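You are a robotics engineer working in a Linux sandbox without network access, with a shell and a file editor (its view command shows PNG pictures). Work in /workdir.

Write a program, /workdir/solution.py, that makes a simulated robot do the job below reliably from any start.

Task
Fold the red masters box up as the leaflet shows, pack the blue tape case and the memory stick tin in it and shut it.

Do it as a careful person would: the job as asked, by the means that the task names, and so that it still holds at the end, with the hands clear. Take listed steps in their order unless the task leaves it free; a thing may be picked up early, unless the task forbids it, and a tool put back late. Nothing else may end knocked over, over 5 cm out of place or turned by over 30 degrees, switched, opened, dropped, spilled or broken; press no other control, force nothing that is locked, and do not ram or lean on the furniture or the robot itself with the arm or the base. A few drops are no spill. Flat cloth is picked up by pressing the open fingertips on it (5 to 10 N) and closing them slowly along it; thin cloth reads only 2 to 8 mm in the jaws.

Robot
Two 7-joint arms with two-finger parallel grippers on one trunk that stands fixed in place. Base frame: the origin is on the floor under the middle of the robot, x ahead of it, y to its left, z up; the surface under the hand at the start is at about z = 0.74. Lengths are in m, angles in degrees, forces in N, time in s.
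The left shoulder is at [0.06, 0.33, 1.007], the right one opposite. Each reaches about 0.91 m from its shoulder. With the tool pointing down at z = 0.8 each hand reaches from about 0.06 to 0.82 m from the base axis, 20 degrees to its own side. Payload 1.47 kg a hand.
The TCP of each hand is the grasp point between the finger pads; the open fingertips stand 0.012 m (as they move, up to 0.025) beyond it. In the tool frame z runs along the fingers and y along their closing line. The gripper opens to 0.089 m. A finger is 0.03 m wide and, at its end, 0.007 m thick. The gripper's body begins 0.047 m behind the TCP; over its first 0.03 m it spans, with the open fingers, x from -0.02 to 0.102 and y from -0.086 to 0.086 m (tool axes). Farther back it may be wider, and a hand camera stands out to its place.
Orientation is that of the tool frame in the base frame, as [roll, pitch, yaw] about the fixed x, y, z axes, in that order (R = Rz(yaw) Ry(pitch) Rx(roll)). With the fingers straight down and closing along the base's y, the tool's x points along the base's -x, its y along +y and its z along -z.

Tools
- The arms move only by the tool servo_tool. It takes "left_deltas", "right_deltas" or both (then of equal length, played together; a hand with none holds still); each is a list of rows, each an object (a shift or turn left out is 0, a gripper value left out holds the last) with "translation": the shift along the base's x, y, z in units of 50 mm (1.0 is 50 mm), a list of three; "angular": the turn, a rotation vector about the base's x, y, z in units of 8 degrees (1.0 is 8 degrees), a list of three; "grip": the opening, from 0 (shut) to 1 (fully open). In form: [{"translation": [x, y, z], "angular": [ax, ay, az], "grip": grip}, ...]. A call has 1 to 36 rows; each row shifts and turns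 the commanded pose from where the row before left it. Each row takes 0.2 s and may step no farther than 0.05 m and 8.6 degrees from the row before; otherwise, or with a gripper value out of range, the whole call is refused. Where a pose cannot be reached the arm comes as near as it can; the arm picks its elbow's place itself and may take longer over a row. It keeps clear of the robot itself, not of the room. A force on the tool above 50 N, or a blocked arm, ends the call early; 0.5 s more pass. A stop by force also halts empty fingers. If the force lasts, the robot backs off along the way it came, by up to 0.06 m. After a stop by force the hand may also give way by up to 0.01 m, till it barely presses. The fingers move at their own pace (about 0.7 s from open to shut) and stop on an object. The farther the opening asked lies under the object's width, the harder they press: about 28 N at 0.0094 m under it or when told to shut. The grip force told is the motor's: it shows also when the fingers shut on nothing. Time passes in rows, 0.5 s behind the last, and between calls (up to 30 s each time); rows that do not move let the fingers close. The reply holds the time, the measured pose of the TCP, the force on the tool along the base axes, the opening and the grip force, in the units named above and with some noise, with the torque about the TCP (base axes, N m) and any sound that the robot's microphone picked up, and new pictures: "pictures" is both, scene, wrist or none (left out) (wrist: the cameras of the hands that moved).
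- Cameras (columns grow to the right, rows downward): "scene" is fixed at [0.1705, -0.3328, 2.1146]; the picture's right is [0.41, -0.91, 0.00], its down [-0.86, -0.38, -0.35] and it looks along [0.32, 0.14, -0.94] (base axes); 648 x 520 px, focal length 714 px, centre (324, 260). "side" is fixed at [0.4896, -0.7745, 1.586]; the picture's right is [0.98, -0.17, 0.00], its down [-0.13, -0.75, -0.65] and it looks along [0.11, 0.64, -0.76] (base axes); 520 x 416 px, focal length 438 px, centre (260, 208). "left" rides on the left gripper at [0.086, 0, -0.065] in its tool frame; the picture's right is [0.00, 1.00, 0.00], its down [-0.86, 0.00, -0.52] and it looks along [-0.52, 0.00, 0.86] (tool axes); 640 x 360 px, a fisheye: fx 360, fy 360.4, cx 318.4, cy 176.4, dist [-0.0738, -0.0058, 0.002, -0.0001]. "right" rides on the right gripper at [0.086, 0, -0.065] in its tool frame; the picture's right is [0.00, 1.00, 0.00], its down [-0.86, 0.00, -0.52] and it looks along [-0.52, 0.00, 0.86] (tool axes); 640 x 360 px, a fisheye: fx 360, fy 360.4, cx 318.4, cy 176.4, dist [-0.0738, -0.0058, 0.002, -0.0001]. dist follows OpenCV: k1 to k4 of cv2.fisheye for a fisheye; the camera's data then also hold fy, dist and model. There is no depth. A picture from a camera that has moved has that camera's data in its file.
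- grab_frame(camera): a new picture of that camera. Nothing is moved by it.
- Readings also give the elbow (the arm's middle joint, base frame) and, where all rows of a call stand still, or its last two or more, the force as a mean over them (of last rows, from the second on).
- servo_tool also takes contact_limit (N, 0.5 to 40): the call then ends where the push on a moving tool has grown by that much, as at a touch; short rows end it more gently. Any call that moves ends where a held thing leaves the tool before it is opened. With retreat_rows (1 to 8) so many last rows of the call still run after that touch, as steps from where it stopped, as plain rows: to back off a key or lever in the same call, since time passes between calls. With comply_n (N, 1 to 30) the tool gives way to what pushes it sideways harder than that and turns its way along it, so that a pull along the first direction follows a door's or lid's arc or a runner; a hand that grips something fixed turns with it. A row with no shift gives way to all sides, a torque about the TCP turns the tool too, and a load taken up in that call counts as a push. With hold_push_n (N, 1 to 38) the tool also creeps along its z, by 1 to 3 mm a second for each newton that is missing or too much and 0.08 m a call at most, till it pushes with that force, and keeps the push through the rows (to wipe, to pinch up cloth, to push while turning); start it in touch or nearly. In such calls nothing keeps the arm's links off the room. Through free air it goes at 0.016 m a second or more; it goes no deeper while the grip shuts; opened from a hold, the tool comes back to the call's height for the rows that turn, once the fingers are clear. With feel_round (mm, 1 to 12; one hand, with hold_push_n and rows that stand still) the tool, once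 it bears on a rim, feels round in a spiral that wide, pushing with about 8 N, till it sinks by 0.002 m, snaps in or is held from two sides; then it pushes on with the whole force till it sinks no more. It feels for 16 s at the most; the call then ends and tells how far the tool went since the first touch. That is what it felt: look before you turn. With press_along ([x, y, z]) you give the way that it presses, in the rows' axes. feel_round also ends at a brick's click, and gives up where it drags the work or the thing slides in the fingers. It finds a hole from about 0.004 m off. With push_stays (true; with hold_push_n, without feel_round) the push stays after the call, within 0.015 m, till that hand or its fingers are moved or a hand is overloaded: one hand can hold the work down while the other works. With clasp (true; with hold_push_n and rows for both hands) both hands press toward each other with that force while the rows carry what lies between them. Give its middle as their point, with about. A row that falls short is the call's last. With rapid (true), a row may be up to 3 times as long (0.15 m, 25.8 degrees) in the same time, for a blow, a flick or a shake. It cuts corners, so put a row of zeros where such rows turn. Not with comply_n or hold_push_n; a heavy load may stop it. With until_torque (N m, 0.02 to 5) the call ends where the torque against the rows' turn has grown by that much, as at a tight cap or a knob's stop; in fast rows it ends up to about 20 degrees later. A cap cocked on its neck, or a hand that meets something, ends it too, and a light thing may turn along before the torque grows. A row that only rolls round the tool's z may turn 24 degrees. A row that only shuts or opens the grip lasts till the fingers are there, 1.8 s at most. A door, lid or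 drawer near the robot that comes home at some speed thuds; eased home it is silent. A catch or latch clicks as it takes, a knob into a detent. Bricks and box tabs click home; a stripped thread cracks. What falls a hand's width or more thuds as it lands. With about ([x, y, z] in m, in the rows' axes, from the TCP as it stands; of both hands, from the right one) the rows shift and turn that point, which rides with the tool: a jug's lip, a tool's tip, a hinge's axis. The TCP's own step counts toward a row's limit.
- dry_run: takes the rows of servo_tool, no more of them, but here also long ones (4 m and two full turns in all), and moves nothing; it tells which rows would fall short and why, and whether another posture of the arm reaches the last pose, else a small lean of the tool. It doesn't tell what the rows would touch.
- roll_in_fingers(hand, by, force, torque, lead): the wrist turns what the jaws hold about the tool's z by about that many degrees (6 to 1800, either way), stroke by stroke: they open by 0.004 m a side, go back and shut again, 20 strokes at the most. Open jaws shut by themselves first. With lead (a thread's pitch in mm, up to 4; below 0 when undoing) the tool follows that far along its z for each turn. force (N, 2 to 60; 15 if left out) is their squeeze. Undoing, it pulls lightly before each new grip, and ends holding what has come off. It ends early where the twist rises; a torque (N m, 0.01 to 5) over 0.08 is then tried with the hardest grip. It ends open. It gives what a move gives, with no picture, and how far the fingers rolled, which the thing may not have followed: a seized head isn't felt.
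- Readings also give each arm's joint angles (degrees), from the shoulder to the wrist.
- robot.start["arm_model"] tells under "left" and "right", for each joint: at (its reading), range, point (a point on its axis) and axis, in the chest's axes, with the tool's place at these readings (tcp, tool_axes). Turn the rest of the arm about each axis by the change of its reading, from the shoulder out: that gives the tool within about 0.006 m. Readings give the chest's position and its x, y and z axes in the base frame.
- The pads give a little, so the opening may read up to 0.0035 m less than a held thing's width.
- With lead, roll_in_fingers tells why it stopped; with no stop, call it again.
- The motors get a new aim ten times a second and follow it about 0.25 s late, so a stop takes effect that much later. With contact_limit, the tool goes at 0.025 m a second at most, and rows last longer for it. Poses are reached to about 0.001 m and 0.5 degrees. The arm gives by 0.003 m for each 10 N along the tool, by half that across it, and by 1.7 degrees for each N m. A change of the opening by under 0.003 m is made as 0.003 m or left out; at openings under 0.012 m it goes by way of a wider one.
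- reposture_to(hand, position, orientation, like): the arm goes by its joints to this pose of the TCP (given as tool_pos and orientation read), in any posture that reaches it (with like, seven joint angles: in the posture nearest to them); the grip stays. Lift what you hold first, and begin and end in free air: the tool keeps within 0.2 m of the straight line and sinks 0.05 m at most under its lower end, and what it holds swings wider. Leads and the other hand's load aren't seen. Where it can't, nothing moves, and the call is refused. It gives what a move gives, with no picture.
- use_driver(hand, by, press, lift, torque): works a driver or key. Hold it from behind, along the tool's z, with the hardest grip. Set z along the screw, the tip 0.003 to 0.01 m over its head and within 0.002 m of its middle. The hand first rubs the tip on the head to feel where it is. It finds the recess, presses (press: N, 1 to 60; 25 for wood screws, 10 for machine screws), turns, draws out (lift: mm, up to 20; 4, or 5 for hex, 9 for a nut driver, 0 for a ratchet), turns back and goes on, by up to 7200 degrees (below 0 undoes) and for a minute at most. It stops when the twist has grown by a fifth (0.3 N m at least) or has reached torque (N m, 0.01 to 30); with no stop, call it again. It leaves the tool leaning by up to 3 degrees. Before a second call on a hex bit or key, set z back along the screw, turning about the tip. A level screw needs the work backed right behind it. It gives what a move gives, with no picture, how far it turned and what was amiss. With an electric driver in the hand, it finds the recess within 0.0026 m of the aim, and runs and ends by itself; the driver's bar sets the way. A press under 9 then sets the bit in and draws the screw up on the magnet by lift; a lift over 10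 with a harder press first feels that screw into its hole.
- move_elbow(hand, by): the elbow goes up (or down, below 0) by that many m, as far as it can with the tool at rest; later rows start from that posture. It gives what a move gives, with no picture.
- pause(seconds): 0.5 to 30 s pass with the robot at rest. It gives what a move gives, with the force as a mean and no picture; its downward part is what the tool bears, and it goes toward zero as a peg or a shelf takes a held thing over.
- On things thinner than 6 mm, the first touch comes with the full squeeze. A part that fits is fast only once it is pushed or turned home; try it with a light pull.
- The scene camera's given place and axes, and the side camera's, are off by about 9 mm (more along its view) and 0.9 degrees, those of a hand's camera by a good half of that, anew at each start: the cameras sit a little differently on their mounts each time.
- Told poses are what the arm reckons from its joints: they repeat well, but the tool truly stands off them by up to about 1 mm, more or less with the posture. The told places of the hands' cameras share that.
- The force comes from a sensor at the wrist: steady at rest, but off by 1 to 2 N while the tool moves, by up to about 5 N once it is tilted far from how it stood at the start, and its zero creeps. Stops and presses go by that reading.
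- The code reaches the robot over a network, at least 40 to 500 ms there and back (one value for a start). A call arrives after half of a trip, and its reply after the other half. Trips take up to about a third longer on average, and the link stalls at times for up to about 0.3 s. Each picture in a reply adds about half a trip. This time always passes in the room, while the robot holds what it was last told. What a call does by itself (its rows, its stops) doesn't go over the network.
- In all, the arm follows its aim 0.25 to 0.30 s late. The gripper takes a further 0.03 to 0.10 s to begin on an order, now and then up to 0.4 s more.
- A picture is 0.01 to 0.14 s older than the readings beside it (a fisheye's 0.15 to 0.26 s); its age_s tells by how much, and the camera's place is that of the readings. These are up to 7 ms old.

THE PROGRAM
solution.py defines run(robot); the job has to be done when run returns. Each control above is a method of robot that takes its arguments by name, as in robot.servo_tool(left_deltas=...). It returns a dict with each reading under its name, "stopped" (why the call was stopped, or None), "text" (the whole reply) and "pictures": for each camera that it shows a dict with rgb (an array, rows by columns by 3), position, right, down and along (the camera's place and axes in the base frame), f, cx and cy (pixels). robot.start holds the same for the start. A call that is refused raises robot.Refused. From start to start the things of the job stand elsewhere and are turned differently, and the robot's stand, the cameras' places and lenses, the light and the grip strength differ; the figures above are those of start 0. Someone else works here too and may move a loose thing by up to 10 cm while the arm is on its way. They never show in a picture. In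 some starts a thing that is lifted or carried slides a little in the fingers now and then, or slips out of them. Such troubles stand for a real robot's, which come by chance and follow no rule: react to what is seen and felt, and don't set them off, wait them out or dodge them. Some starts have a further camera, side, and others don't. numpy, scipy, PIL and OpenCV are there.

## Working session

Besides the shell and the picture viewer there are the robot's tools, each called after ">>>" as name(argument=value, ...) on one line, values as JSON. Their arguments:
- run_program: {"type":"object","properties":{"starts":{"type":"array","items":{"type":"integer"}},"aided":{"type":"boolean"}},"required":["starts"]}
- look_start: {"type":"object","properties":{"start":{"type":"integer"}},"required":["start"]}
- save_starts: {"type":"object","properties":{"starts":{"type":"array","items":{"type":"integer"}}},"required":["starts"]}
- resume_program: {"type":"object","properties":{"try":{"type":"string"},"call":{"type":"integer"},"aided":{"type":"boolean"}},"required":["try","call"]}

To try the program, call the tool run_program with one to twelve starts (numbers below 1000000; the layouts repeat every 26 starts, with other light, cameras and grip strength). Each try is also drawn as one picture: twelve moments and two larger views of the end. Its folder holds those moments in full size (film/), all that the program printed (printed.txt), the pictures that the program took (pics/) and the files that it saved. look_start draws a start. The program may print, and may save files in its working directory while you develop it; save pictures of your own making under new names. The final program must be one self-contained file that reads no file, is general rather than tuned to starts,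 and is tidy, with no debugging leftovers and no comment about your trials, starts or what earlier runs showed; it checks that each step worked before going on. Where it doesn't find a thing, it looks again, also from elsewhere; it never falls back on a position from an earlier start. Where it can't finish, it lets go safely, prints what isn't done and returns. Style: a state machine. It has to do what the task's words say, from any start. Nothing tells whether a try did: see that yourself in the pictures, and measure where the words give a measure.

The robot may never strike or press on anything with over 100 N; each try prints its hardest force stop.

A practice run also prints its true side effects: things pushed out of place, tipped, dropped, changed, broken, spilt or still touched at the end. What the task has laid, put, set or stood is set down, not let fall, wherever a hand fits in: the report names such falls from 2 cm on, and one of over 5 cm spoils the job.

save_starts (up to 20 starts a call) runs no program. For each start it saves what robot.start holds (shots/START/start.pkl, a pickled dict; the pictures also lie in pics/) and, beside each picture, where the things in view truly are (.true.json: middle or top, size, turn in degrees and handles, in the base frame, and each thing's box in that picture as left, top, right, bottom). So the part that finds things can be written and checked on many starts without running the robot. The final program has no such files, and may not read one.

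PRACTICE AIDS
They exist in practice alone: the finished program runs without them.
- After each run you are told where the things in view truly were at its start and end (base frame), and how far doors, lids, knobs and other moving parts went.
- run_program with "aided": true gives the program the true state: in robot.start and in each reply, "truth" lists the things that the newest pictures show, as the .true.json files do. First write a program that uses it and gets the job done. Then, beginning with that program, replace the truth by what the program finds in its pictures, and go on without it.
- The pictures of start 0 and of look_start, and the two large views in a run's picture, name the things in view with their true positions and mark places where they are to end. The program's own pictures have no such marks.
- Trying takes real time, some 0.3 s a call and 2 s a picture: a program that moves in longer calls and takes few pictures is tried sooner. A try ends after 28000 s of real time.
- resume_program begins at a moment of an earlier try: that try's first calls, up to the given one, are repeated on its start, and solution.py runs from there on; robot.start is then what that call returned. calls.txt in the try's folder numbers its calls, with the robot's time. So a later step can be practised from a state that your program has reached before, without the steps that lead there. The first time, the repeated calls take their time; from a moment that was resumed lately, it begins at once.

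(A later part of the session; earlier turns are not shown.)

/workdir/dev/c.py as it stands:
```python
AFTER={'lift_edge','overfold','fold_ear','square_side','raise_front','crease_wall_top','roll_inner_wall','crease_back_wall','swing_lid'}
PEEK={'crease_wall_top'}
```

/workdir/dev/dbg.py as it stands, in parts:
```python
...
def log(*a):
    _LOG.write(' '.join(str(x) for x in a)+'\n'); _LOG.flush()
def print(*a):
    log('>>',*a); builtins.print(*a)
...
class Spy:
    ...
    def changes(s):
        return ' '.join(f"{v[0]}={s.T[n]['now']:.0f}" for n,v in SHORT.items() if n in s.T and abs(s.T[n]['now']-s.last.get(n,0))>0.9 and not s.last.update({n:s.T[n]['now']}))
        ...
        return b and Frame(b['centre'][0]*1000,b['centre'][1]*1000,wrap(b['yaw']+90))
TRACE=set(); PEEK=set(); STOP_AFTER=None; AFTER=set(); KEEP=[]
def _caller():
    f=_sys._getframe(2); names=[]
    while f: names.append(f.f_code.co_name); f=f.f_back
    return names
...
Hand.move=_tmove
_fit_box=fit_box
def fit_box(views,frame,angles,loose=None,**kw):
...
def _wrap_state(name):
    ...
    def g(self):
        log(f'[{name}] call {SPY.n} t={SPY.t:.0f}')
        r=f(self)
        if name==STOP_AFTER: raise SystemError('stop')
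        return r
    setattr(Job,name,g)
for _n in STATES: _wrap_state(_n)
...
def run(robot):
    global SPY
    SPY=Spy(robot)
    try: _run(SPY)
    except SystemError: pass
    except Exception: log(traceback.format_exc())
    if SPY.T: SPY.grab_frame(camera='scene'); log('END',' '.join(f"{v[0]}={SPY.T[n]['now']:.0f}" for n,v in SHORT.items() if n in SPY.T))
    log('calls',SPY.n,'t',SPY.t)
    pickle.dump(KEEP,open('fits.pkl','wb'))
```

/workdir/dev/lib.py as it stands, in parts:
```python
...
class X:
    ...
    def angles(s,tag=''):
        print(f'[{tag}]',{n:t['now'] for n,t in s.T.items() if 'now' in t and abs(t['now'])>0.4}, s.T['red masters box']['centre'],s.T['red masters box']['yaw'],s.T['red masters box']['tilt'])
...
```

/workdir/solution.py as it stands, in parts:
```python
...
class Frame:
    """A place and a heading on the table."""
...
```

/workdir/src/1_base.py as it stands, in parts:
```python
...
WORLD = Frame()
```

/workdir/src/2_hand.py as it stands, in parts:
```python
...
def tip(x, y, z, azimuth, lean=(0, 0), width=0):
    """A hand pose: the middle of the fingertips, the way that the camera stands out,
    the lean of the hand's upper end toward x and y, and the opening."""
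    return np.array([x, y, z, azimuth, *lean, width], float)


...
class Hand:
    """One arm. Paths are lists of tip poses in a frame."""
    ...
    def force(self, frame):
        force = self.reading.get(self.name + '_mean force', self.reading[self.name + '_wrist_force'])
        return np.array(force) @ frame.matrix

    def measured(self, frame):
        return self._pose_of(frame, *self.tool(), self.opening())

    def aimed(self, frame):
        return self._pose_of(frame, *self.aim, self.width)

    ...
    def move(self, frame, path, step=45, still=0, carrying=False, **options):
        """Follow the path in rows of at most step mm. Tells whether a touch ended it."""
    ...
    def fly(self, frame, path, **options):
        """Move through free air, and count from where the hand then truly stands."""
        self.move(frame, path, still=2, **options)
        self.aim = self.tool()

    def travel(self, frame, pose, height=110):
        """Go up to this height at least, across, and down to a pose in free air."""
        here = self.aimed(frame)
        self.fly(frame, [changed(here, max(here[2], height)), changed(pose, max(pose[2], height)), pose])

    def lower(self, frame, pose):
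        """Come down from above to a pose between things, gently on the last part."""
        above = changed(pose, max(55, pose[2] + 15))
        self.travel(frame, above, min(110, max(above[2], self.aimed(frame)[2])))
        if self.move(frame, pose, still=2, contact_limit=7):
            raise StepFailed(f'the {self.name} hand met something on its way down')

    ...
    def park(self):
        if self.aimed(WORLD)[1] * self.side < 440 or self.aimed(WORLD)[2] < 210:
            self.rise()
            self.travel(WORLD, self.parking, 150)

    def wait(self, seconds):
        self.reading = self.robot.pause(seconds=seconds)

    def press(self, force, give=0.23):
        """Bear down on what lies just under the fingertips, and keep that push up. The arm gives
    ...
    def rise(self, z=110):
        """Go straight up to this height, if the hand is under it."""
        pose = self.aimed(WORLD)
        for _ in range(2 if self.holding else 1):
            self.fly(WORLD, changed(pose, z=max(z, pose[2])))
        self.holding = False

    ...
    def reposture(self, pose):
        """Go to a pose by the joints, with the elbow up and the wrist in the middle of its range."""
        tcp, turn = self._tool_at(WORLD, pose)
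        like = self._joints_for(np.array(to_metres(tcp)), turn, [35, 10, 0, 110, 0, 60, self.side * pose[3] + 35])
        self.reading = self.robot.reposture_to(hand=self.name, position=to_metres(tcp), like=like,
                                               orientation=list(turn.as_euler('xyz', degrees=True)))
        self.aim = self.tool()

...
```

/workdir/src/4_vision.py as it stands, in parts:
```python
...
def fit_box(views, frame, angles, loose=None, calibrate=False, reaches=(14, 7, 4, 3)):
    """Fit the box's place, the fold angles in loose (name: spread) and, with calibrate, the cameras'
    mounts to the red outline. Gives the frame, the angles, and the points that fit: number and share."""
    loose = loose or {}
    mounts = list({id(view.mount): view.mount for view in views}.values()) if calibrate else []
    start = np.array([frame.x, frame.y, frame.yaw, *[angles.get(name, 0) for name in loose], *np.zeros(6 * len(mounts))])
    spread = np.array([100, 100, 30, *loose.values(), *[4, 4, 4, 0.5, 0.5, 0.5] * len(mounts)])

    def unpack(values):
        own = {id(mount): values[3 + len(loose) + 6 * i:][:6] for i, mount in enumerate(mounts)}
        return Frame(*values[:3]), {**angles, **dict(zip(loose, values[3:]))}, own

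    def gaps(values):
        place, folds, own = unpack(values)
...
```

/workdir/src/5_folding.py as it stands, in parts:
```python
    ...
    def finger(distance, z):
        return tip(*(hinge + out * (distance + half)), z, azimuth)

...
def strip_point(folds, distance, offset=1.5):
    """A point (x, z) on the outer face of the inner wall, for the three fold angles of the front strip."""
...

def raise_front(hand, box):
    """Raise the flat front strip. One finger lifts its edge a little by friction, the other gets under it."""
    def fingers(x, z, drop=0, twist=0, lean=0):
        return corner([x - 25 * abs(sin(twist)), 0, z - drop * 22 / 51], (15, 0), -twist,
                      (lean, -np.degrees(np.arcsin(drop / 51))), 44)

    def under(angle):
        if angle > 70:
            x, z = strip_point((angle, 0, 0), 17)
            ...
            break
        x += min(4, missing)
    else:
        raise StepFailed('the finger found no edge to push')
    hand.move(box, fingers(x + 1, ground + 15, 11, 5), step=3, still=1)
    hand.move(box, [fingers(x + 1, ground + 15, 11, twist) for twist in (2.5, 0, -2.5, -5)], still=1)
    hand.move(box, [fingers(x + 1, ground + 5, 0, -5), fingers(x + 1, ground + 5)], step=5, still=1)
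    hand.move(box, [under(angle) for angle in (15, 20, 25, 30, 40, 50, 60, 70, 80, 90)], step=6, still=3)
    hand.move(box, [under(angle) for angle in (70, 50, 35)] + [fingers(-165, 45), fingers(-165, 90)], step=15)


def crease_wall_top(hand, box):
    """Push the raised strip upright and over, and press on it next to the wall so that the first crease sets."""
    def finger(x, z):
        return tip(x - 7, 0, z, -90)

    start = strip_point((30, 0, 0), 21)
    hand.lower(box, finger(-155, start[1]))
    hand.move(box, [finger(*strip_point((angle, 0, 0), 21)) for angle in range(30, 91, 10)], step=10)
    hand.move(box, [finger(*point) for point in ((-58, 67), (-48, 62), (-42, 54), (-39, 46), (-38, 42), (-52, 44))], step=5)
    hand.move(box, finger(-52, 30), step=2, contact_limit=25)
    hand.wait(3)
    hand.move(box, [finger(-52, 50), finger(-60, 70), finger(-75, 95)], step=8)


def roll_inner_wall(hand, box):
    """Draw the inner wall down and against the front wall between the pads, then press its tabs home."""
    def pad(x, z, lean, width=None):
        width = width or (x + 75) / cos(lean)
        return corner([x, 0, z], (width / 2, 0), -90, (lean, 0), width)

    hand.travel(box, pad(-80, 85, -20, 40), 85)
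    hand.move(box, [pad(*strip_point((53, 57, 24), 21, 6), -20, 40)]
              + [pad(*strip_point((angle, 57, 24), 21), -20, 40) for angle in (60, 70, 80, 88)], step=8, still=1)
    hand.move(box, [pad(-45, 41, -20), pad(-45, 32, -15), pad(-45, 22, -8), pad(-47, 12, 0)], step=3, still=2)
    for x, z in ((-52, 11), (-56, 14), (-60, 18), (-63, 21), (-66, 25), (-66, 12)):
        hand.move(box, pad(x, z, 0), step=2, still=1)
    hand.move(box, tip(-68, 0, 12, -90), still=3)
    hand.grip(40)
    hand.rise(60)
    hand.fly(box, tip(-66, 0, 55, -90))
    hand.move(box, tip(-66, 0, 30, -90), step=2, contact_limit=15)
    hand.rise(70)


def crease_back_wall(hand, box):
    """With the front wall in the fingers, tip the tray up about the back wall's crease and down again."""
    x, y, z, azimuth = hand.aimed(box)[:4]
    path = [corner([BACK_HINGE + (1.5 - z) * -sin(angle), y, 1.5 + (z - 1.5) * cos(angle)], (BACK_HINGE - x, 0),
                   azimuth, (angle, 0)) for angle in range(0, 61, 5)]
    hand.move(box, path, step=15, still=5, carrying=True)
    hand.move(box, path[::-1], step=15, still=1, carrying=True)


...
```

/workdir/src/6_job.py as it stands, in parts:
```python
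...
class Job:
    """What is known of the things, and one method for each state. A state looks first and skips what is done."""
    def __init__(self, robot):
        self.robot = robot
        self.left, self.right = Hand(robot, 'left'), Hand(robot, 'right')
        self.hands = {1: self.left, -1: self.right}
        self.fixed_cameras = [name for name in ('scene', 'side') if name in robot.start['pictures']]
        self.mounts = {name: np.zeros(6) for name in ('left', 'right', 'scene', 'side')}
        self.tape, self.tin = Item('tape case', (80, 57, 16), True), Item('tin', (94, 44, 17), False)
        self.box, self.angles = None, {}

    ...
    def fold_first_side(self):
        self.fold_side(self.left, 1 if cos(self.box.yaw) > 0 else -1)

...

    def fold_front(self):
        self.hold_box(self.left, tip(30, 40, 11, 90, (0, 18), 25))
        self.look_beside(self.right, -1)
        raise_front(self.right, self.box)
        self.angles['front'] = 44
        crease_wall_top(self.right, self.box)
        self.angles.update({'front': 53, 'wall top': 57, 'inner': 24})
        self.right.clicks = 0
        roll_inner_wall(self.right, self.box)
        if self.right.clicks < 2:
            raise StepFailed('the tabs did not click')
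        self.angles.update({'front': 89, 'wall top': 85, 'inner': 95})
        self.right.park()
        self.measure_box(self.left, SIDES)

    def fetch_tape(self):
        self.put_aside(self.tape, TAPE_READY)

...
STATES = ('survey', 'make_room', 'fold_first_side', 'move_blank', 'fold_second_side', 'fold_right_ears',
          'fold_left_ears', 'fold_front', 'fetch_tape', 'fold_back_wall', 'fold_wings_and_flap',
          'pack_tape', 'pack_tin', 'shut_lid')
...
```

```bash
cd /workdir && sed -i 's/\*np.zeros(6 \* len(mounts))\])/*np.zeros(6 * len(mounts))], float)/' src/4_vision.py && python3 - <<'E'
s=open('dev/dbg.py').read()
s=s.replace("""        log(f'[{name}] call {SPY.n} t={SPY.t:.0f}')
""","""        log(f'[{name}] call {SPY.n} t={SPY.t:.0f}')
        fr=lambda f:f and (float(f.x),float(f.y),float(f.yaw))
        SAVED[name]=dict(call=SPY.n,state=name,box=fr(self.box),angles={k:float(v) for k,v in self.angles.items()},mounts={k:v.tolist() for k,v in self.mounts.items()},tape=fr(self.tape.frame),tin=fr(self.tin.frame),cams=self.fixed_cameras)
        open('saved.txt','w').write(repr(SAVED))
""")
s=s.replace("TRACE=set();","SAVED={}; RESUME=None; TRACE=set();")
s=s.replace("    SPY=Spy(robot)\n","""    global STATES
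    SPY=Spy(robot)
    if RESUME:
        SPY.n=RESUME['call']; STATES=STATES[STATES.index(RESUME['state']):]
        robot.start.setdefault('pictures',{})
        _init=Job.__init__
        def init(self,r):
            _init(self,r); fr=lambda f:f and Frame(*f)
            self.box=fr(RESUME['box']); self.angles=RESUME['angles']; self.mounts={k:np.array(v) for k,v in RESUME['mounts'].items()}
            self.tape.frame=fr(RESUME['tape']); self.tin.frame=fr(RESUME['tin']); self.fixed_cameras=RESUME['cams']
        Job.__init__=init
        if 'left_tool_pos' not in robot.start: SPY.start={**robot.start,**SPY.pause(seconds=0.5)}
""")
open('dev/dbg.py','w').write(s)
E
cat > R <<'E'
#!/usr/bin/env python3
# ./R run_prefix state : build solution.py to resume at that state of that run; prints the call number
import sys,glob,os
d=glob.glob(f'/workdir/runs/{sys.argv[1]}*')[0]; S=eval(open(d+'/saved.txt').read())[sys.argv[2]]
open('/workdir/dev/r.py','w').write('RESUME='+repr(S)+'\n'); os.system('/workdir/B dev/dbg.py dev/c.py dev/r.py'); print(os.path.basename(d),'call',S['call'], 'calls.txt has',len(open(d+'/calls.txt').readlines()))
E
chmod +x R; tail -3 runs/055_start25/calls.txt | cut -c1-200; head -7 runs/055_start25/calls.txt | cut -c1-120; ./B dev/dbg.py dev/c.py
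```

```text
110 263.6 s servo_tool
111 263.8 s grab_frame
112 264.1 s grab_frame
1 5.6 s reposture_to
2 6.9 s servo_tool
3 12.1 s reposture_to
4 13.5 s servo_tool
5 13.7 s grab_frame
6 17.3 s servo_tool
7 17.5 s grab_frame
```

>>> run_program(starts=[25], aided=true)

```text
start 25: the program ran to its end; ended at 575 s after 230 calls; force stops 0; side effects: mb box is still touched; picture: runs/056_start25/film.png
truly, at the start (base frame, m): red masters box middle [0.56, -0.007, 0.741], turned -96.0 degrees; blue tape case middle [0.416, 0.279, 0.748], turned -84.0 degrees; red masters box inside top [0.562, -0.007, 0.743], turned -96.0 degrees; memory stick tin middle [0.495, -0.238, 0.748], turned -86.0 degrees; red masters box right front ear middle [0.458, -0.108, 0.741], turned to 0.0 degrees (shut 90.0, open 0.0); red masters box right side middle [0.549, -0.117, 0.741], turned to 0.0 degrees (shut 90.0, open 0.0); red masters box right back ear middle [0.639, -0.126, 0.741], turned to 0.0 degrees (shut 90.0, open 0.0); red masters box left front ear middle [0.479, 0.112, 0.741], turned to 0.0 degrees (shut 90.0, open 0.0); red masters box front wall middle [0.469, 0.002, 0.741], turned to -0.0 degrees (shut 90.0, open 0.0); red masters box wall top middle [0.447, 0.004, 0.741], turned to 0.0 degrees (shut 90.0, open 0.0); red masters box inner wall middle [0.425, 0.006, 0.741], turned to 0.0 degrees (shut 90.0, open 0.0); red masters box left side middle [0.571, 0.103, 0.741], turned to 0.0 degrees (shut 90.0, open 0.0); red masters box back wall middle [0.65, -0.016, 0.741], turned to 0.0 degrees (shut 90.0, open 0.0); red masters box right lid wing middle [0.728, -0.125, 0.741], turned to 0.0 degrees (shut 90.0, open 0.0); red masters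 box left back ear middle [0.66, 0.094, 0.741], turned to 0.0 degrees (shut 90.0, open 0.0); box leaflet middle [0.776, -0.38, 0.873], turned -74.0 degrees
truly, at the end (base frame, m): red masters box middle [0.504, 0.143, 0.741], turned -90.0 degrees; blue tape case middle [0.52, 0.44, 0.748], turned -90.0 degrees; red masters box inside top [0.505, 0.143, 0.743], turned -90.0 degrees; memory stick tin middle [0.5, -0.32, 0.748], turned -90.0 degrees; red masters box left back ear middle [0.575, 0.214, 0.761], turned to 80.4 degrees (shut 90.0, open 0.0); red masters box left side middle [0.503, 0.236, 0.761], turned to 86.8 degrees (shut 90.0, open 0.0); red masters box back wall middle [0.595, 0.143, 0.741], turned to 0.1 degrees (shut 90.0, open 0.0); red masters box left front ear middle [0.431, 0.212, 0.762], turned to 80.5 degrees (shut 90.0, open 0.0); red masters box right back ear middle [0.575, 0.072, 0.762], turned to 82.0 degrees (shut 90.0, open 0.0); red masters box front wall middle [0.413, 0.143, 0.742], turned to 0.1 degrees (shut 90.0, open 0.0); red masters box inner wall middle [0.369, 0.143, 0.742], turned to -0.0 degrees (shut 90.0, open 0.0); red masters box right side middle [0.504, 0.05, 0.761], turned to 86.1 degrees (shut 90.0, open 0.0); red masters box wall top middle [0.391, 0.143, 0.742], turned to -0.0 degrees (shut 90.0, open 0.0); red masters box right front ear middle [0.431, 0.073, 0.762], turned to 79.2 degrees (shut 90.0, open 0.0); red masters box lid middle [0.68, 0.143, 0.742], turned to -0.0 degrees (shut 90.0, open 0.0); red masters box left lid wing middle [0.682, 0.245, 0.742], turned to 0.0 degrees (shut 90.0, open 0.0)
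truly, parts that move: red masters box right front ear turns from 90 (shut) to 0 (open) degrees: 0 at the start, -26.8 to 142.3 on the way, 79.2 at the end; red masters box right side turns from 90 (shut) to 0 (open) degrees: 0 at the start, 0 to 145.5 on the way, 86.1 at the end; red masters box right back ear turns from 90 (shut) to 0 (open) degrees: 0 at the start, -26.7 to 147.2 on the way, 82 at the end; red masters box left front ear turns from 90 (shut) to 0 (open) degrees: 0 at the start, -31.8 to 144.8 on the way, 80.5 at the end; red masters box front wall turns from 90 (shut) to 0 (open) degrees: -0 at the start, -0 to 0.1 on the way, 0.1 at the end; red masters box wall top turns from 90 (shut) to 0 (open) degrees: 0 at the start, 0 to 0 on the way, -0 at the end; red masters box inner wall turns from 90 (shut) to 0 (open) degrees: 0 at the start, 0 to 0 on the way, -0 at the end; red masters box left side turns from 90 (shut) to 0 (open) degrees: 0 at the start, 0 to 147.3 on the way, 86.8 at the end
fold_front: the right arm cannot reach
```

```bash
cd /workdir && ./L | tail -n +12
```

```text
  fit measure_box 97 err [-1.1 -0.1] 0.0 271 1.00 LS~86 LB~-20 LF~-15 | 
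[move_blank] call 97 t=219
  fit measure_box 104 err [-0.2  0.1] 0.0 271 1.00 | 
  fit measure_box 111 err [0.4 0.3] -0.1 270 1.00 | 
[fold_second_side] call 111 t=264
  fit measure_box 113 err [0.7 0.1] -0.1 270 1.00 | 
  fit look_beside 119 err [-0.6  0.1] -0.2 252 0.71 | 
  after lift_edge 134 RS=27
  after overfold 144 RS=86 RF=-11 RB=-11
  fit measure_box 150 err [ 0.8 -0. ] -0.1 259 0.98 RS~86 RB~-20 RF~-11 | 
[fold_right_ears] call 150 t=354
  fit measure_box 152 err [0.  0.1] -0.1 258 0.99 | 
  fit look_beside 158 err [-0.5 -0.1] -0.2 235 0.67 | 
  after fold_ear 163 RS=81 RF=79
  after fold_ear 168 RB=82
  after square_side 173 RS=86
  fit measure_box 179 err [ 0.9 -0.2] -0.1 260 0.97 LS~86 RS~86 | 
[fold_left_ears] call 179 t=431
  fit measure_box 186 err [-0.7 -0.1] -0.2 257 0.99 | 
  fit look_beside 192 err [ 0.1 -0.5] 0.2 231 0.65 | 
  after fold_ear 197 LS=82 LF=81
  after fold_ear 202 LB=80
  after square_side 207 LS=87
  fit measure_box 213 err [-0.9  0.1] -0.1 246 0.95 LS~86 RS~86 | 
[fold_front] call 213 t=526
  fit measure_box 220 err [ 0.3 -0. ] -0.1 245 0.95 | 
  fit look_beside 226 err [-1.6 -0.8] -0.1 266 0.76 | 
   ! 227 right hand out of reach, approached as far as the arm can: row 11 (row 11: the arm would meet the other arm; short by 0.007 m and 2.0 degrees)
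>> fold_front: the right arm cannot reach
   ! 229 right hand out of reach, approached as far as the arm can: row 1 (row 1: the arm would meet the other arm; short by 0.03 m and 0.0 degrees)
Traceback (most recent call last):
  File "solution.py", line 1112, in run
    getattr(job, STATES[state])()
    ~~~~~~~~~~~~~~~~~~~~~~~~~~~^^
  File "solution.py", line 1190, in g
    r=f(self)
  File "solution.py", line 1031, in fold_front
    raise_front(self.right, self.box)
    ~~~~~~~~~~~^^^^^^^^^^^^^^^^^^^^^^
  File "solution.py", line 1178, in g
    r=f(hand,*a,**k)
  File "solution.py", line 706, in raise_front
    hand.lower(box, fingers(-160, 4, twist=5))
    ~~~~~~~~~~^^^^^^^^^^^^^^^^^^^^^^^^^^^^^^^^
  File "solution.py", line 222, in lower
    self.travel(frame, above, min(110, max(above[2], self.aimed(frame)[2])))
    ~~~~~~~~~~~^^^^^^^^^^^^^^^^^^^^^^^^^^^^^^^^^^^^^^^^^^^^^^^^^^^^^^^^^^^^^
  File "solution.py", line 217, in travel
    self.fly(frame, [changed(here, max(here[2], height)), changed(pose, max(pose[2], height)), pose])
    ~~~~~~~~^^^^^^^^^^^^^^^^^^^^^^^^^^^^^^^^^^^^^^^^^^^^^^^^^^^^^^^^^^^^^^^^^^^^^^^^^^^^^^^^^^^^^^^^^
  File "solution.py", line 211, in fly
    self.move(frame, path, still=2, **options)
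    ~~~~~~~~~^^^^^^^^^^^^^^^^^^^^^^^^^^^^^^^^^
  File "solution.py", line 1162, in _tmove
    r=_move(self,frame,path,**kw); c=_caller()
  File "solution.py", line 175, in move
    return self._follow([(*self._tool_at(frame, p), p[6]) for p in poses + [last] * still], carrying, options)
           ~~~~~~~~~~~~^^^^^^^^^^^^^^^^^^^^^^^^^^^^^^^^^^^^^^^^^^^^^^^^^^^^^^^^^^^^^^^^^^^^^^^^^^^^^^^^^^^^^^^
  File "solution.py", line 202, in _follow
    raise StepFailed(f'the {self.name} arm {stopped or "cannot reach"}')
<run_path>.StepFailed: the right arm cannot reach

During handling of the above exception, another exception occurred:

Traceback (most recent call last):
  File "solution.py", line 1210, in run
    try: _run(SPY)
         ~~~~^^^^^
  File "solution.py", line 1116, in run
    job.let_go()
    ~~~~~~~~~~^^
  File "solution.py", line 1099, in let_go
    self.clear_hands()
    ~~~~~~~~~~~~~~~~^^
  File "solution.py", line 831, in clear_hands
    hand.park()
    ~~~~~~~~~^^
  File "solution.py", line 232, in park
    self.travel(WORLD, self.parking, 150)
    ~~~~~~~~~~~^^^^^^^^^^^^^^^^^^^^^^^^^^
  File "solution.py", line 217, in travel
    self.fly(frame, [changed(here, max(here[2], height)), changed(pose, max(pose[2], height)), pose])
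    ~~~~~~~~^^^^^^^^^^^^^^^^^^^^^^^^^^^^^^^^^^^^^^^^^^^^^^^^^^^^^^^^^^^^^^^^^^^^^^^^^^^^^^^^^^^^^^^^^
  File "solution.py", line 211, in fly
    self.move(frame, path, still=2, **options)
    ~~~~~~~~~^^^^^^^^^^^^^^^^^^^^^^^^^^^^^^^^^
  File "solution.py", line 1162, in _tmove
    r=_move(self,frame,path,**kw); c=_caller()
  File "solution.py", line 175, in move
    return self._follow([(*self._tool_at(frame, p), p[6]) for p in poses + [last] * still], carrying, options)
           ~~~~~~~~~~~~^^^^^^^^^^^^^^^^^^^^^^^^^^^^^^^^^^^^^^^^^^^^^^^^^^^^^^^^^^^^^^^^^^^^^^^^^^^^^^^^^^^^^^^
  File "solution.py", line 202, in _follow
    raise StepFailed(f'the {self.name} arm {stopped or "cannot reach"}')
<run_path>.StepFailed: the right arm cannot reach

END LS=87 RS=86 LF=80 RF=79 LB=80 RB=82 FW=0 WT=-0 IW=-0 BW=0 LID=-0 LW=0 RW=0 FL=0
calls 230 t 575.0
```

```bash
cd /workdir && python3 - <<'E'
s=open('src/2_hand.py').read()
s=s.replace('''        if self.aimed(WORLD)[1] * self.side < 440 or self.aimed(WORLD)[2] < 210:
            self.rise()
            self.travel(WORLD, self.parking, 150)
''','''        if np.linalg.norm(self.aimed(WORLD)[:3] - self.parking[:3]) > 10:
            try:
                self.rise()
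                self.travel(WORLD, self.parking)
            except StepFailed:
                self.reposture(self.parking)
''')
open('src/2_hand.py','w').write(s)
s=open('src/5_folding.py').read()
s=s.replace('''    hand.lower(box, fingers(-160, 4, twist=5))
''','''    hand.travel(box, tip(-160, -60, 80, -90), 80)
    hand.lower(box, fingers(-160, 4, twist=5))
''')
open('src/5_folding.py','w').write(s)
E
cat > dev/c.py <<'E'
AFTER={'lift_edge','overfold','raise_front','crease_wall_top','roll_inner_wall','crease_back_wall','swing_lid'}
PEEK={'crease_wall_top','roll_inner_wall'}
TRACE={'raise_front'}
E
./R 056 fold_front
```

```text
056_start25 call 213 calls.txt has 230
```

>>> resume_program(try="056_start25", call=213, aided=true)

```text
start 25: the program ran to its end; ended at 610 s after 30 calls; force stops 0; side effects: none; picture: runs/057_start25/film.png
truly, at the start (base frame, m): red masters box middle [0.56, -0.007, 0.741], turned -96.0 degrees; blue tape case middle [0.416, 0.279, 0.748], turned -84.0 degrees; red masters box inside top [0.562, -0.007, 0.743], turned -96.0 degrees; memory stick tin middle [0.495, -0.238, 0.748], turned -86.0 degrees; red masters box right front ear middle [0.458, -0.108, 0.741], turned to 0.0 degrees (shut 90.0, open 0.0); red masters box right side middle [0.549, -0.117, 0.741], turned to 0.0 degrees (shut 90.0, open 0.0); red masters box right back ear middle [0.639, -0.126, 0.741], turned to 0.0 degrees (shut 90.0, open 0.0); red masters box left front ear middle [0.479, 0.112, 0.741], turned to 0.0 degrees (shut 90.0, open 0.0); red masters box front wall middle [0.469, 0.002, 0.741], turned to -0.0 degrees (shut 90.0, open 0.0); red masters box wall top middle [0.447, 0.004, 0.741], turned to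 0.0 degrees (shut 90.0, open 0.0); red masters box inner wall middle [0.425, 0.006, 0.741], turned to 0.0 degrees (shut 90.0, open 0.0); red masters box left side middle [0.571, 0.103, 0.741], turned to 0.0 degrees (shut 90.0, open 0.0); red masters box back wall middle [0.65, -0.016, 0.741], turned to 0.0 degrees (shut 90.0, open 0.0); red masters box right lid wing middle [0.728, -0.125, 0.741], turned to 0.0 degrees (shut 90.0, open 0.0); red masters box left back ear middle [0.66, 0.094, 0.741], turned to 0.0 degrees (shut 90.0, open 0.0); box leaflet middle [0.776, -0.38, 0.873], turned -74.0 degrees
truly, at the end (base frame, m): red masters box middle [0.505, 0.143, 0.742], turned -90.0 degrees; blue tape case middle [0.52, 0.44, 0.748], turned -90.0 degrees; red masters box inside top [0.506, 0.143, 0.743], turned -90.0 degrees; memory stick tin middle [0.5, -0.32, 0.748], turned -90.0 degrees; red masters box left front ear middle [0.432, 0.214, 0.763], turned to 80.6 degrees (shut 90.0, open 0.0); red masters box left side middle [0.504, 0.237, 0.761], turned to 83.4 degrees (shut 90.0, open 0.0); red masters box inner wall middle [0.388, 0.143, 0.787], turned to 1.4 degrees (shut 90.0, open 0.0); red masters box wall top middle [0.403, 0.143, 0.771], turned to 1.4 degrees (shut 90.0, open 0.0); red masters box front wall middle [0.419, 0.143, 0.755], turned to 44.3 degrees (shut 90.0, open 0.0); red masters box left back ear middle [0.576, 0.216, 0.763], turned to 80.4 degrees (shut 90.0, open 0.0)
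truly, parts that move: red masters box right front ear turns from 90 (shut) to 0 (open) degrees: 0 at the start, -26.8 to 142.3 on the way, 79.2 at the end; red masters box right side turns from 90 (shut) to 0 (open) degrees: 0 at the start, 0 to 145.5 on the way, 82.1 at the end; red masters box right back ear turns from 90 (shut) to 0 (open) degrees: 0 at the start, -26.7 to 147.2 on the way, 82 at the end; red masters box left front ear turns from 90 (shut) to 0 (open) degrees: 0 at the start, -31.8 to 144.8 on the way, 80.6 at the end; red masters box front wall turns from 90 (shut) to 0 (open) degrees: -0 at the start, -0 to 89.4 on the way, 44.3 at the end; red masters box wall top turns from 90 (shut) to 0 (open) degrees: 0 at the start, 0 to 5.7 on the way, 1.4 at the end; red masters box inner wall turns from 90 (shut) to 0 (open) degrees: 0 at the start, 0 to 4.5 on the way, 1.4 at the end; red masters box left side turns from 90 (shut) to 0 (open) degrees: 0 at the start, 0 to 147.3 on the way, 83.4 at the end
fold_front: the right arm cannot reach
Not done: fold front, fetch tape, fold back wall, fold wings and flap, pack tape, pack tin, shut lid
```

```bash
cd /workdir && ./L | grep -v '^    [a-z~^]'
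```

```text
/workdir/runs/057_start25
[fold_front] call 213 t=527
  fit measure_box 219 err [-0.1 -0.1] -0.1 249 0.97 | LS=87 RS=86 LF=81 RF=79 LB=80 RB=82
  fit look_beside 225 err [-0.   1.4] -0.2 258 0.73 | 
     raise_front 229 aim [-177.2    0.    -2. ] at [-177.     0.4    0. ] w43.6 F [ 1.5 -0.6  3.3]  
     raise_front 230 aim [-166.2    0.    -0.3] at [-169.7    0.8    0. ] w43.6 F [-4.5 -1.8  3. ]  
     raise_front 231 aim [-164.5    0.    -0.3] at [-169.6    1.1    0. ] w43.6 F [-6.5 -2.3  3.6]  
     raise_front 232 aim [-163.5    0.    10. ] at [-168.1    1.1    8.5] w43.6 F [-4.2  0.3  0. ]  FW=6 WT=4 IW=3
     raise_front 233 aim [-163.5    0.    10. ] at [-167.9   -0.5    7.4] w43.9 F [-5.9 -3.5  0.4]  
     raise_front 234 aim [-161.3    0.     4.7] at [-165.7    0.     2.6] w43.6 F [-5.5 -2.5  0.5]  
     raise_front 235 aim [-83.1   0.   58.3] at [-83.3   0.5  58.7] w43.6 F [-0.2  0.3 -0.7]  LS=83 RS=82 LF=89 RF=89 FW=89 WT=6 IW=4
   ! 236 right hand out of reach, approached as far as the arm can: row 13 (row 13: the arm would meet the other arm; short by 0.009 m and 0.0 degrees)
>> fold_front: the right arm cannot reach
   ! 237 right hand out of reach, approached as far as the arm can: row 1 (row 1: the arm would meet the other arm; short by 0.029 m and 0.0 degrees)
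>> Not done: fold front, fetch tape, fold back wall, fold wings and flap, pack tape, pack tin, shut lid
END LS=83 RS=82 LF=81 RF=79 LB=80 RB=82 FW=44 WT=1 IW=1 BW=0 LID=-0 LW=0
calls 243 t 609.8
```

```bash
cd /workdir && python3 - <<'E'
s=open('src/5_folding.py').read()
s=s.replace("[fingers(-165, 45), fingers(-165, 90)]","[fingers(-165, 45)]")
s=s.replace("hand.travel(box, tip(-160, -60, 80, -90), 80)","hand.travel(box, tip(-160, -80, 55, -90), 55)")
s=s.replace('''    start = strip_point((30, 0, 0), 21)
    hand.lower(box, finger(-155, start[1]))
''','''    hand.fly(box, finger(-160, 35))
''')
s=s.replace("[finger(-52, 50), finger(-60, 70), finger(-75, 95)]","[finger(-52, 50), finger(-60, 70), finger(-80, 85)]")
s=s.replace('''contact_limit=15)
    hand.rise(70)
''','''contact_limit=15)
    hand.fly(box, [tip(-66, 0, 70, -90), tip(-66, -120, 70, -90)])
''')
open('src/5_folding.py','w').write(s)
E
sed -i 's/^TRACE.*//' dev/c.py; ./R 056 fold_front
```

```text
056_start25 call 213 calls.txt has 230
```

>>> resume_program(try="056_start25", call=213, aided=true)

```text
start 25: the program ran to its end; ended at 622 s after 35 calls; force stops 0; side effects: none; picture: runs/058_start25/film.png
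truly, at the start (base frame, m): red masters box middle [0.56, -0.007, 0.741], turned -96.0 degrees; blue tape case middle [0.416, 0.279, 0.748], turned -84.0 degrees; red masters box inside top [0.562, -0.007, 0.743], turned -96.0 degrees; memory stick tin middle [0.495, -0.238, 0.748], turned -86.0 degrees; red masters box right front ear middle [0.458, -0.108, 0.741], turned to 0.0 degrees (shut 90.0, open 0.0); red masters box right side middle [0.549, -0.117, 0.741], turned to 0.0 degrees (shut 90.0, open 0.0); red masters box right back ear middle [0.639, -0.126, 0.741], turned to 0.0 degrees (shut 90.0, open 0.0); red masters box left front ear middle [0.479, 0.112, 0.741], turned to 0.0 degrees (shut 90.0, open 0.0); red masters box front wall middle [0.469, 0.002, 0.741], turned to -0.0 degrees (shut 90.0, open 0.0); red masters box wall top middle [0.447, 0.004, 0.741], turned to 0.0 degrees (shut 90.0, open 0.0); red masters box inner wall middle [0.425, 0.006, 0.741], turned to 0.0 degrees (shut 90.0, open 0.0); red masters box left side middle [0.571, 0.103, 0.741], turned to 0.0 degrees (shut 90.0, open 0.0); red masters box back wall middle [0.65, -0.016, 0.741], turned to 0.0 degrees (shut 90.0, open 0.0); red masters box right lid wing middle [0.728, -0.125, 0.741], turned to 0.0 degrees (shut 90.0, open 0.0); red masters box left back ear middle [0.66, 0.094, 0.741], turned to 0.0 degrees (shut 90.0, open 0.0); box leaflet middle [0.776, -0.38, 0.873], turned -74.0 degrees
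truly, at the end (base frame, m): red masters box middle [0.505, 0.144, 0.742], turned -90.0 degrees; blue tape case middle [0.52, 0.44, 0.748], turned -90.0 degrees; red masters box inside top [0.507, 0.144, 0.743], turned -90.0 degrees; memory stick tin middle [0.5, -0.32, 0.748], turned -90.0 degrees; red masters box left front ear middle [0.433, 0.215, 0.763], turned to 80.6 degrees (shut 90.0, open 0.0); red masters box left side middle [0.505, 0.238, 0.76], turned to 82.0 degrees (shut 90.0, open 0.0); red masters box inner wall middle [0.393, 0.144, 0.791], turned to 1.0 degrees (shut 90.0, open 0.0); red masters box wall top middle [0.407, 0.144, 0.773], turned to 0.8 degrees (shut 90.0, open 0.0); red masters box front wall middle [0.421, 0.144, 0.756], turned to 49.9 degrees (shut 90.0, open 0.0); red masters box left back ear middle [0.577, 0.217, 0.763], turned to 80.4 degrees (shut 90.0, open 0.0)
truly, parts that move: red masters box right front ear turns from 90 (shut) to 0 (open) degrees: 0 at the start, 0 to 92.4 on the way, 79.2 at the end; red masters box right side turns from 90 (shut) to 0 (open) degrees: 0 at the start, 0 to 86.1 on the way, 80.7 at the end; red masters box right back ear turns from 90 (shut) to 0 (open) degrees: 0 at the start, 0 to 82 on the way, 82 at the end; red masters box left front ear turns from 90 (shut) to 0 (open) degrees: 0 at the start, 0 to 92.8 on the way, 80.6 at the end; red masters box front wall turns from 90 (shut) to 0 (open) degrees: -0 at the start, -0 to 91 on the way, 49.9 at the end; red masters box wall top turns from 90 (shut) to 0 (open) degrees: 0 at the start, 0 to 9 on the way, 0.8 at the end; red masters box inner wall turns from 90 (shut) to 0 (open) degrees: 0 at the start, 0 to 6.9 on the way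, 1 at the end; red masters box left side turns from 90 (shut) to 0 (open) degrees: 0 at the start, 0 to 86.8 on the way, 82 at the end
fold_front: the right arm cannot reach
Not done: fold front, fetch tape, fold back wall, fold wings and flap, pack tape, pack tin, shut lid
```

```bash
cd /workdir && ./L | grep -v '^    [a-z~^]'
```

```text
/workdir/runs/058_start25
[fold_front] call 213 t=527
  fit measure_box 219 err [-0.2 -0.2] -0.1 252 0.95 | LS=87 RS=86 LF=81 RF=79 LB=80 RB=82
  fit look_beside 225 err [-0.9 -0.1] -0.1 266 0.76 | 
  after raise_front 237 LS=84 RS=82 FW=44 WT=1 IW=1
     crease_wall_top 240 aim [-80.    0.   67.4] at [-80.9  -0.2  66.8] w0.0 F [ 0.2 -0.9  0.1]  LS=82 RS=81 LF=89 RF=89 FW=89 WT=4 IW=3
   ! 241 right hand out of reach, approached as far as the arm can: row 4 (row 4: the arm would meet the other arm; short by 0.004 m and 0.0 degrees)
>> fold_front: the right arm cannot reach
   ! 242 right hand out of reach, approached as far as the arm can: row 1 (row 1: the arm would meet the other arm; short by 0.019 m and 0.0 degrees)
>> Not done: fold front, fetch tape, fold back wall, fold wings and flap, pack tape, pack tin, shut lid
END LS=82 RS=81 LF=81 RF=79 LB=80 RB=82 FW=50 WT=1 IW=1 BW=0 LID=-0 LW=0
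calls 248 t 621.1
```

```bash
cd /workdir && sed -i 's/tip(30, 40, 11, 90, (0, 18), 25)/tip(46, 24, 12, 90, (0, 24), 25)/' src/6_job.py && ./R 056 fold_front
```

```text
056_start25 call 213 calls.txt has 230
```

>>> resume_program(try="056_start25", call=213, aided=true)

```text
start 25: the program ran to its end; ended at 633 s after 40 calls; force stops 0; side effects: none; picture: runs/059_start25/film.png
truly, at the start (base frame, m): red masters box middle [0.56, -0.007, 0.741], turned -96.0 degrees; blue tape case middle [0.416, 0.279, 0.748], turned -84.0 degrees; red masters box inside top [0.562, -0.007, 0.743], turned -96.0 degrees; memory stick tin middle [0.495, -0.238, 0.748], turned -86.0 degrees; red masters box right front ear middle [0.458, -0.108, 0.741], turned to 0.0 degrees (shut 90.0, open 0.0); red masters box right side middle [0.549, -0.117, 0.741], turned to 0.0 degrees (shut 90.0, open 0.0); red masters box right back ear middle [0.639, -0.126, 0.741], turned to 0.0 degrees (shut 90.0, open 0.0); red masters box left front ear middle [0.479, 0.112, 0.741], turned to 0.0 degrees (shut 90.0, open 0.0); red masters box front wall middle [0.469, 0.002, 0.741], turned to -0.0 degrees (shut 90.0, open 0.0); red masters box wall top middle [0.447, 0.004, 0.741], turned to 0.0 degrees (shut 90.0, open 0.0); red masters box inner wall middle [0.425, 0.006, 0.741], turned to 0.0 degrees (shut 90.0, open 0.0); red masters box left side middle [0.571, 0.103, 0.741], turned to 0.0 degrees (shut 90.0, open 0.0); red masters box back wall middle [0.65, -0.016, 0.741], turned to 0.0 degrees (shut 90.0, open 0.0); red masters box right lid wing middle [0.728, -0.125, 0.741], turned to 0.0 degrees (shut 90.0, open 0.0); red masters box left back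 ear middle [0.66, 0.094, 0.741], turned to 0.0 degrees (shut 90.0, open 0.0); box leaflet middle [0.776, -0.38, 0.873], turned -74.0 degrees
truly, at the end (base frame, m): red masters box middle [0.505, 0.144, 0.742], turned -90.0 degrees; blue tape case middle [0.52, 0.44, 0.748], turned -90.0 degrees; red masters box inside top [0.507, 0.145, 0.743], turned -90.0 degrees; memory stick tin middle [0.5, -0.32, 0.748], turned -90.0 degrees; red masters box left front ear middle [0.434, 0.213, 0.762], turned to 83.9 degrees (shut 90.0, open 0.0); red masters box left side middle [0.504, 0.237, 0.761], turned to 86.7 degrees (shut 90.0, open 0.0); red masters box inner wall middle [0.415, 0.144, 0.796], turned to 8.8 degrees (shut 90.0, open 0.0); red masters box wall top middle [0.41, 0.144, 0.774], turned to 45.4 degrees (shut 90.0, open 0.0); red masters box front wall middle [0.421, 0.144, 0.756], turned to 50.6 degrees (shut 90.0, open 0.0); red masters box left back ear middle [0.576, 0.216, 0.762], turned to 80.4 degrees (shut 90.0, open 0.0)
truly, parts that move: red masters box right front ear turns from 90 (shut) to 0 (open) degrees: 0 at the start, 0 to 92.5 on the way, 83.3 at the end; red masters box right side turns from 90 (shut) to 0 (open) degrees: 0 at the start, 0 to 87.7 on the way, 86 at the end; red masters box right back ear turns from 90 (shut) to 0 (open) degrees: 0 at the start, 0 to 82 on the way, 82 at the end; red masters box left front ear turns from 90 (shut) to 0 (open) degrees: 0 at the start, 0 to 92.6 on the way, 83.9 at the end; red masters box front wall turns from 90 (shut) to 0 (open) degrees: -0 at the start, -0 to 89.1 on the way, 50.6 at the end; red masters box wall top turns from 90 (shut) to 0 (open) degrees: 0 at the start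, 0 to 86.3 on the way, 45.4 at the end; red masters box inner wall turns from 90 (shut) to 0 (open) degrees: 0 at the start, 0 to 22.3 on the way, 8.8 at the end; red masters box left side turns from 90 (shut) to 0 (open) degrees: 0 at the start, 0 to 87.7 on the way, 86.7 at the end
fold_front: the right arm cannot reach
Not done: fold front, fetch tape, fold back wall, fold wings and flap, pack tape, pack tin, shut lid
```

```bash
cd /workdir && ./L | grep -v '^    [a-z~^]'
```

```text
/workdir/runs/059_start25
[fold_front] call 213 t=527
  fit measure_box 219 err [-0.2 -0.2] -0.1 252 0.95 | LS=87 RS=86 LF=81 RF=79 LB=80 RB=82
  fit look_beside 225 err [-0.9 -0.2] -0.1 267 0.76 | 
  after raise_front 237 LS=83 RS=82 FW=43 WT=1 IW=1
     crease_wall_top 240 aim [-80.    0.   67.4] at [-80.2  -0.1  67.1] w0.0 F [-0.1 -0.5  1.1]  LS=82 RS=81 LF=89 RF=89 FW=89 WT=4 IW=3
     crease_wall_top 242 aim [-59.   0.  44.] at [-55.8   1.6  49.8] w0.0 F [ 2.3 -0.8  6.6]  LS=80 LF=90 RF=90 FW=83 WT=66 IW=9
     crease_wall_top 244 aim [-59.   0.  30.] at [-52.4   1.5  42.2] w0.0 F [ 3.3 -2.1 14.6]  LS=85 RS=85 LF=92 RF=92 FW=85 WT=77 IW=22
   ! 246 right hand out of reach, approached as far as the arm can: row 9 (row 9: the arm would meet the other arm; short by 0.004 m and 0.0 degrees)
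>> fold_front: the right arm cannot reach
   ! 247 right hand out of reach, approached as far as the arm can: row 1 (row 1: the arm would meet the other arm; short by 0.031 m and 0.0 degrees)
>> Not done: fold front, fetch tape, fold back wall, fold wings and flap, pack tape, pack tin, shut lid
END LS=87 RS=86 LF=84 RF=83 LB=80 RB=82 FW=51 WT=45 IW=9 BW=0 LID=-0 LW=0
calls 253 t 632.1
```

```bash
cd /workdir && python3 - <<'E'
s=open('src/6_job.py').read()
a=s.index("    def fold_front"); b=s.index("    def fetch_tape")
t=s[a:b].replace('self.left','self.X').replace('self.right','self.left').replace('self.X','self.right').replace("tip(46, 24, 12, 90, (0, 24), 25)","tip(35, -30, 11, -90, (0, -18), 25)").replace("self.left, -1","self.left, 1")
open('src/6_job.py','w').write(s[:a]+t+s[b:])
s=open('src/5_folding.py').read()
a=s.index("def raise_front"); b=s.index("def crease_back_wall")
t=s[a:b].replace("tip(-160, -80, 55, -90)","tip(-160, 80, 55, 90)").replace(", -90",", 90").replace("-66, -120","-66, 120")
t=t.replace('''(-38, 42), (-52, 44))], step=5)
    hand.move(box, finger(-52, 30), step=2, contact_limit=25)
    hand.wait(3)
    hand.move(box, [finger(-52, 50), finger(-60, 70), finger(-80, 85)], step=8)
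''','''(-38, 42), (-60, 45))], step=5)
    hand.press(30)
    hand.move(box, hand.aimed(box))
    hand.wait(3)
    hand.rise(70)
''')
open('src/5_folding.py','w').write(s[:a]+t+s[b:])
s=open('dev/dbg.py').read()
s=s.replace("_fit_box=fit_box","""_press=Hand.press
def _tpress(self,*a,**k):
    _press(self,*a,**k); c=_caller()
    if c[0] in TRACE|PEEK:
        if c[0] in PEEK and SPY.T: SPY.grab_frame(camera=self.name)
        log('     press',SPY.n,'at',self.measured(_sys._getframe(1).f_locals.get('box',WORLD))[:3],'F',self.force(WORLD),SPY.changes())
Hand.press=_tpress
_fit_box=fit_box""")
open('dev/dbg.py','w').write(s)
E
sed -i '/hand.move(box, hand.aimed(box))/d' src/5_folding.py; ./R 056 fold_front
```

```text
056_start25 call 213 calls.txt has 230
```

>>> resume_program(try="056_start25", call=213, aided=true)

```text
start 25: the program ran to its end; ended at 649 s after 64 calls; force stops 1, the hardest at 50 N; side effects: none; picture: runs/060_start25/film.png
truly, at the start (base frame, m): red masters box middle [0.56, -0.007, 0.741], turned -96.0 degrees; blue tape case middle [0.416, 0.279, 0.748], turned -84.0 degrees; red masters box inside top [0.562, -0.007, 0.743], turned -96.0 degrees; memory stick tin middle [0.495, -0.238, 0.748], turned -86.0 degrees; red masters box right front ear middle [0.458, -0.108, 0.741], turned to 0.0 degrees (shut 90.0, open 0.0); red masters box right side middle [0.549, -0.117, 0.741], turned to 0.0 degrees (shut 90.0, open 0.0); red masters box right back ear middle [0.639, -0.126, 0.741], turned to 0.0 degrees (shut 90.0, open 0.0); red masters box left front ear middle [0.479, 0.112, 0.741], turned to 0.0 degrees (shut 90.0, open 0.0); red masters box front wall middle [0.469, 0.002, 0.741], turned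 to -0.0 degrees (shut 90.0, open 0.0); red masters box wall top middle [0.447, 0.004, 0.741], turned to 0.0 degrees (shut 90.0, open 0.0); red masters box inner wall middle [0.425, 0.006, 0.741], turned to 0.0 degrees (shut 90.0, open 0.0); red masters box left side middle [0.571, 0.103, 0.741], turned to 0.0 degrees (shut 90.0, open 0.0); red masters box back wall middle [0.65, -0.016, 0.741], turned to 0.0 degrees (shut 90.0, open 0.0); red masters box right lid wing middle [0.728, -0.125, 0.741], turned to 0.0 degrees (shut 90.0, open 0.0); red masters box left back ear middle [0.66, 0.094, 0.741], turned to 0.0 degrees (shut 90.0, open 0.0); box leaflet middle [0.776, -0.38, 0.873], turned -74.0 degrees
truly, at the end (base frame, m): red masters box middle [0.541, 0.179, 0.742], turned -98.0 degrees; blue tape case middle [0.52, 0.44, 0.748], turned -90.0 degrees; red masters box inside top [0.543, 0.179, 0.743], turned -98.0 degrees; memory stick tin middle [0.5, -0.32, 0.748], turned -90.0 degrees; red masters box left front ear middle [0.479, 0.259, 0.763], turned to 81.2 degrees (shut 90.0, open 0.0); red masters box inner wall middle [0.448, 0.192, 0.796], turned to -1.1 degrees (shut 90.0, open 0.0); red masters box wall top middle [0.447, 0.192, 0.774], turned to 43.8 degrees (shut 90.0, open 0.0); red masters box front wall middle [0.458, 0.191, 0.756], turned to 50.5 degrees (shut 90.0, open 0.0); red masters box left side middle [0.554, 0.272, 0.761], turned to 83.4 degrees (shut 90.0, open 0.0); red masters box right front ear middle [0.459, 0.116, 0.765], turned to 79.1 degrees (shut 90.0, open 0.0); red masters box left back ear middle [0.622, 0.242, 0.763], turned to 80.0 degrees (shut 90.0, open 0.0)
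truly, parts that move: red masters box right front ear turns from 90 (shut) to 0 (open) degrees: 0 at the start, 0 to 93 on the way, 79.1 at the end; red masters box right side turns from 90 (shut) to 0 (open) degrees: 0 at the start, 0 to 90.5 on the way, 75.8 at the end; red masters box right back ear turns from 90 (shut) to 0 (open) degrees: 0 at the start, 0 to 82 on the way, 81.7 at the end; red masters box left front ear turns from 90 (shut) to 0 (open) degrees: 0 at the start, 0 to 92.5 on the way, 81.2 at the end; red masters box front wall turns from 90 (shut) to 0 (open) degrees: -0 at the start, -0 to 89.9 on the way, 50.5 at the end; red masters box wall top turns from 90 (shut) to 0 (open) degrees: 0 at the start, 0 to 115.9 on the way, 43.8 at the end; red masters box inner wall turns from 90 (shut) to 0 (open) degrees: 0 at the start, -3.3 to 12.8 on the way, -1.1 at the end; red masters box left side turns from 90 (shut) to 0 (open) degrees: 0 at the start, 0 to 90.5 on the way, 83.4 at the end
fold_front: the left arm stopped in row 4 (right hand): the force on the tool passed its limit at 50 N (the readings are from after the stop); the commanded pose is now the measured one
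Not done: fold front, fetch tape, fold back wall, fold wings and flap, pack tape, pack tin, shut lid
```

```bash
cd /workdir && ./L | grep -v '^    [a-z~^]'
```

```text
/workdir/runs/060_start25
[fold_front] call 213 t=527
  fit measure_box 215 err [-0.8 -0.1] -0.1 249 0.94 | LS=87 RS=86 LF=81 RF=79 LB=80 RB=82
  fit look_beside 221 err [-0.1 -0.4] -0.0 261 0.75 | 
  after raise_front 232 LS=84 RS=82 FW=44 WT=2 IW=1
     crease_wall_top 235 aim [-80.    0.   67.4] at [-80.   -0.4  66.9] w0.0 F [-1.6 -0.4 -0.3]  LS=82 RS=81 LF=90 RF=90 FW=90 WT=5 IW=3
     crease_wall_top 237 aim [-67.   0.  45.] at [-63.5  -0.6  49.5] w0.0 F [0.9 0.1 6.3]  LS=80 LF=85 RF=85 FW=71 WT=76 IW=11
     press 239 at [-60.1  -0.7  40.2] F [ 3.7  0.6 29.3] LS=90 RS=90 LF=89 RF=88 WT=97 IW=12
  after crease_wall_top 243 LS=87 RS=86 LF=86 RF=86 FW=63 WT=65 IW=2
     roll_inner_wall 246 aim [-65.7   0.   42.1] at [-66.6  -0.1  43. ] w40.9 F [-4.5  1.7  7.8]  LS=84 RS=83 LF=83 RF=82 FW=56 WT=95
     roll_inner_wall 248 aim [-61.   0.  12.] at [-51.9  -1.   19.8] w31.7 F [ 7.5  0.6 11. ]  LS=90 RS=90 LF=88 RF=88 FW=68 WT=97 IW=13
     roll_inner_wall 250 aim [-63.5   0.   11. ] at [-52.2  -0.9  20.2] w29.7 F [10.9  0.5 10.1]  FW=66
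     roll_inner_wall 252 aim [-65.5   0.   14. ] at [-58.4  -0.8  20.4] w29.7 F [ 5.7  0.4 10.2]  FW=56 WT=101 IW=11
     roll_inner_wall 254 aim [-67.5   0.   18. ] at [-64.1  -1.   21.1] w29.7 F [ 2.4 -0.9  4.7]  LF=87 RF=87 FW=48 WT=105 IW=10
     roll_inner_wall 256 aim [-69.   0.  21.] at [-66.9  -0.8  22.9] w29.7 F [ 1.4 -1.1  2.7]  LS=88 RS=88 LF=84 RF=84 FW=45 IW=8
     roll_inner_wall 258 aim [-70.5   0.   25. ] at [-69.8  -0.6  25.7] w29.7 F [ 0.6 -2.8  2.2]  LS=87 RS=86 LF=82 RF=81 FW=42 WT=102 IW=8
     roll_inner_wall 262 aim [-70.5   0.   12. ] at [-64.4  -0.6  19.7] w29.7 F [ 3.  -0.1 16.1]  LS=90 RS=90 LF=90 RF=91 FW=46 WT=108
     roll_inner_wall 265 aim [-68.   0.  12.] at [-63.4  -0.6  18.8] w30.4 F [-0.2  0.5 18. ]  LF=92 RF=93 FW=48
     roll_inner_wall 270 aim [-66.   0.  30.] at [-69.1  -0.3  38.3] w11.2 F [-6.5  2.5  9.1] touch LS=88 RS=88 LF=84 RF=84 FW=34 WT=116 IW=0
   STOP 271 stopped in row 4 (right hand): the force on the tool passed its limit at 50 N (the readings are from after the stop); the commanded pose is now the measured one
>> fold_front: the left arm stopped in row 4 (right hand): the force on the tool passed its limit at 50 N (the readings are from after the stop); the commanded pose is now the measured one
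>> Not done: fold front, fetch tape, fold back wall, fold wings and flap, pack tape, pack tin, shut lid
END LS=83 RS=76 LF=81 RF=79 LB=80 RB=82 FW=50 WT=44 IW=-1 BW=0 LID=-0 LW=0 RW=1
calls 277 t 649.0
```

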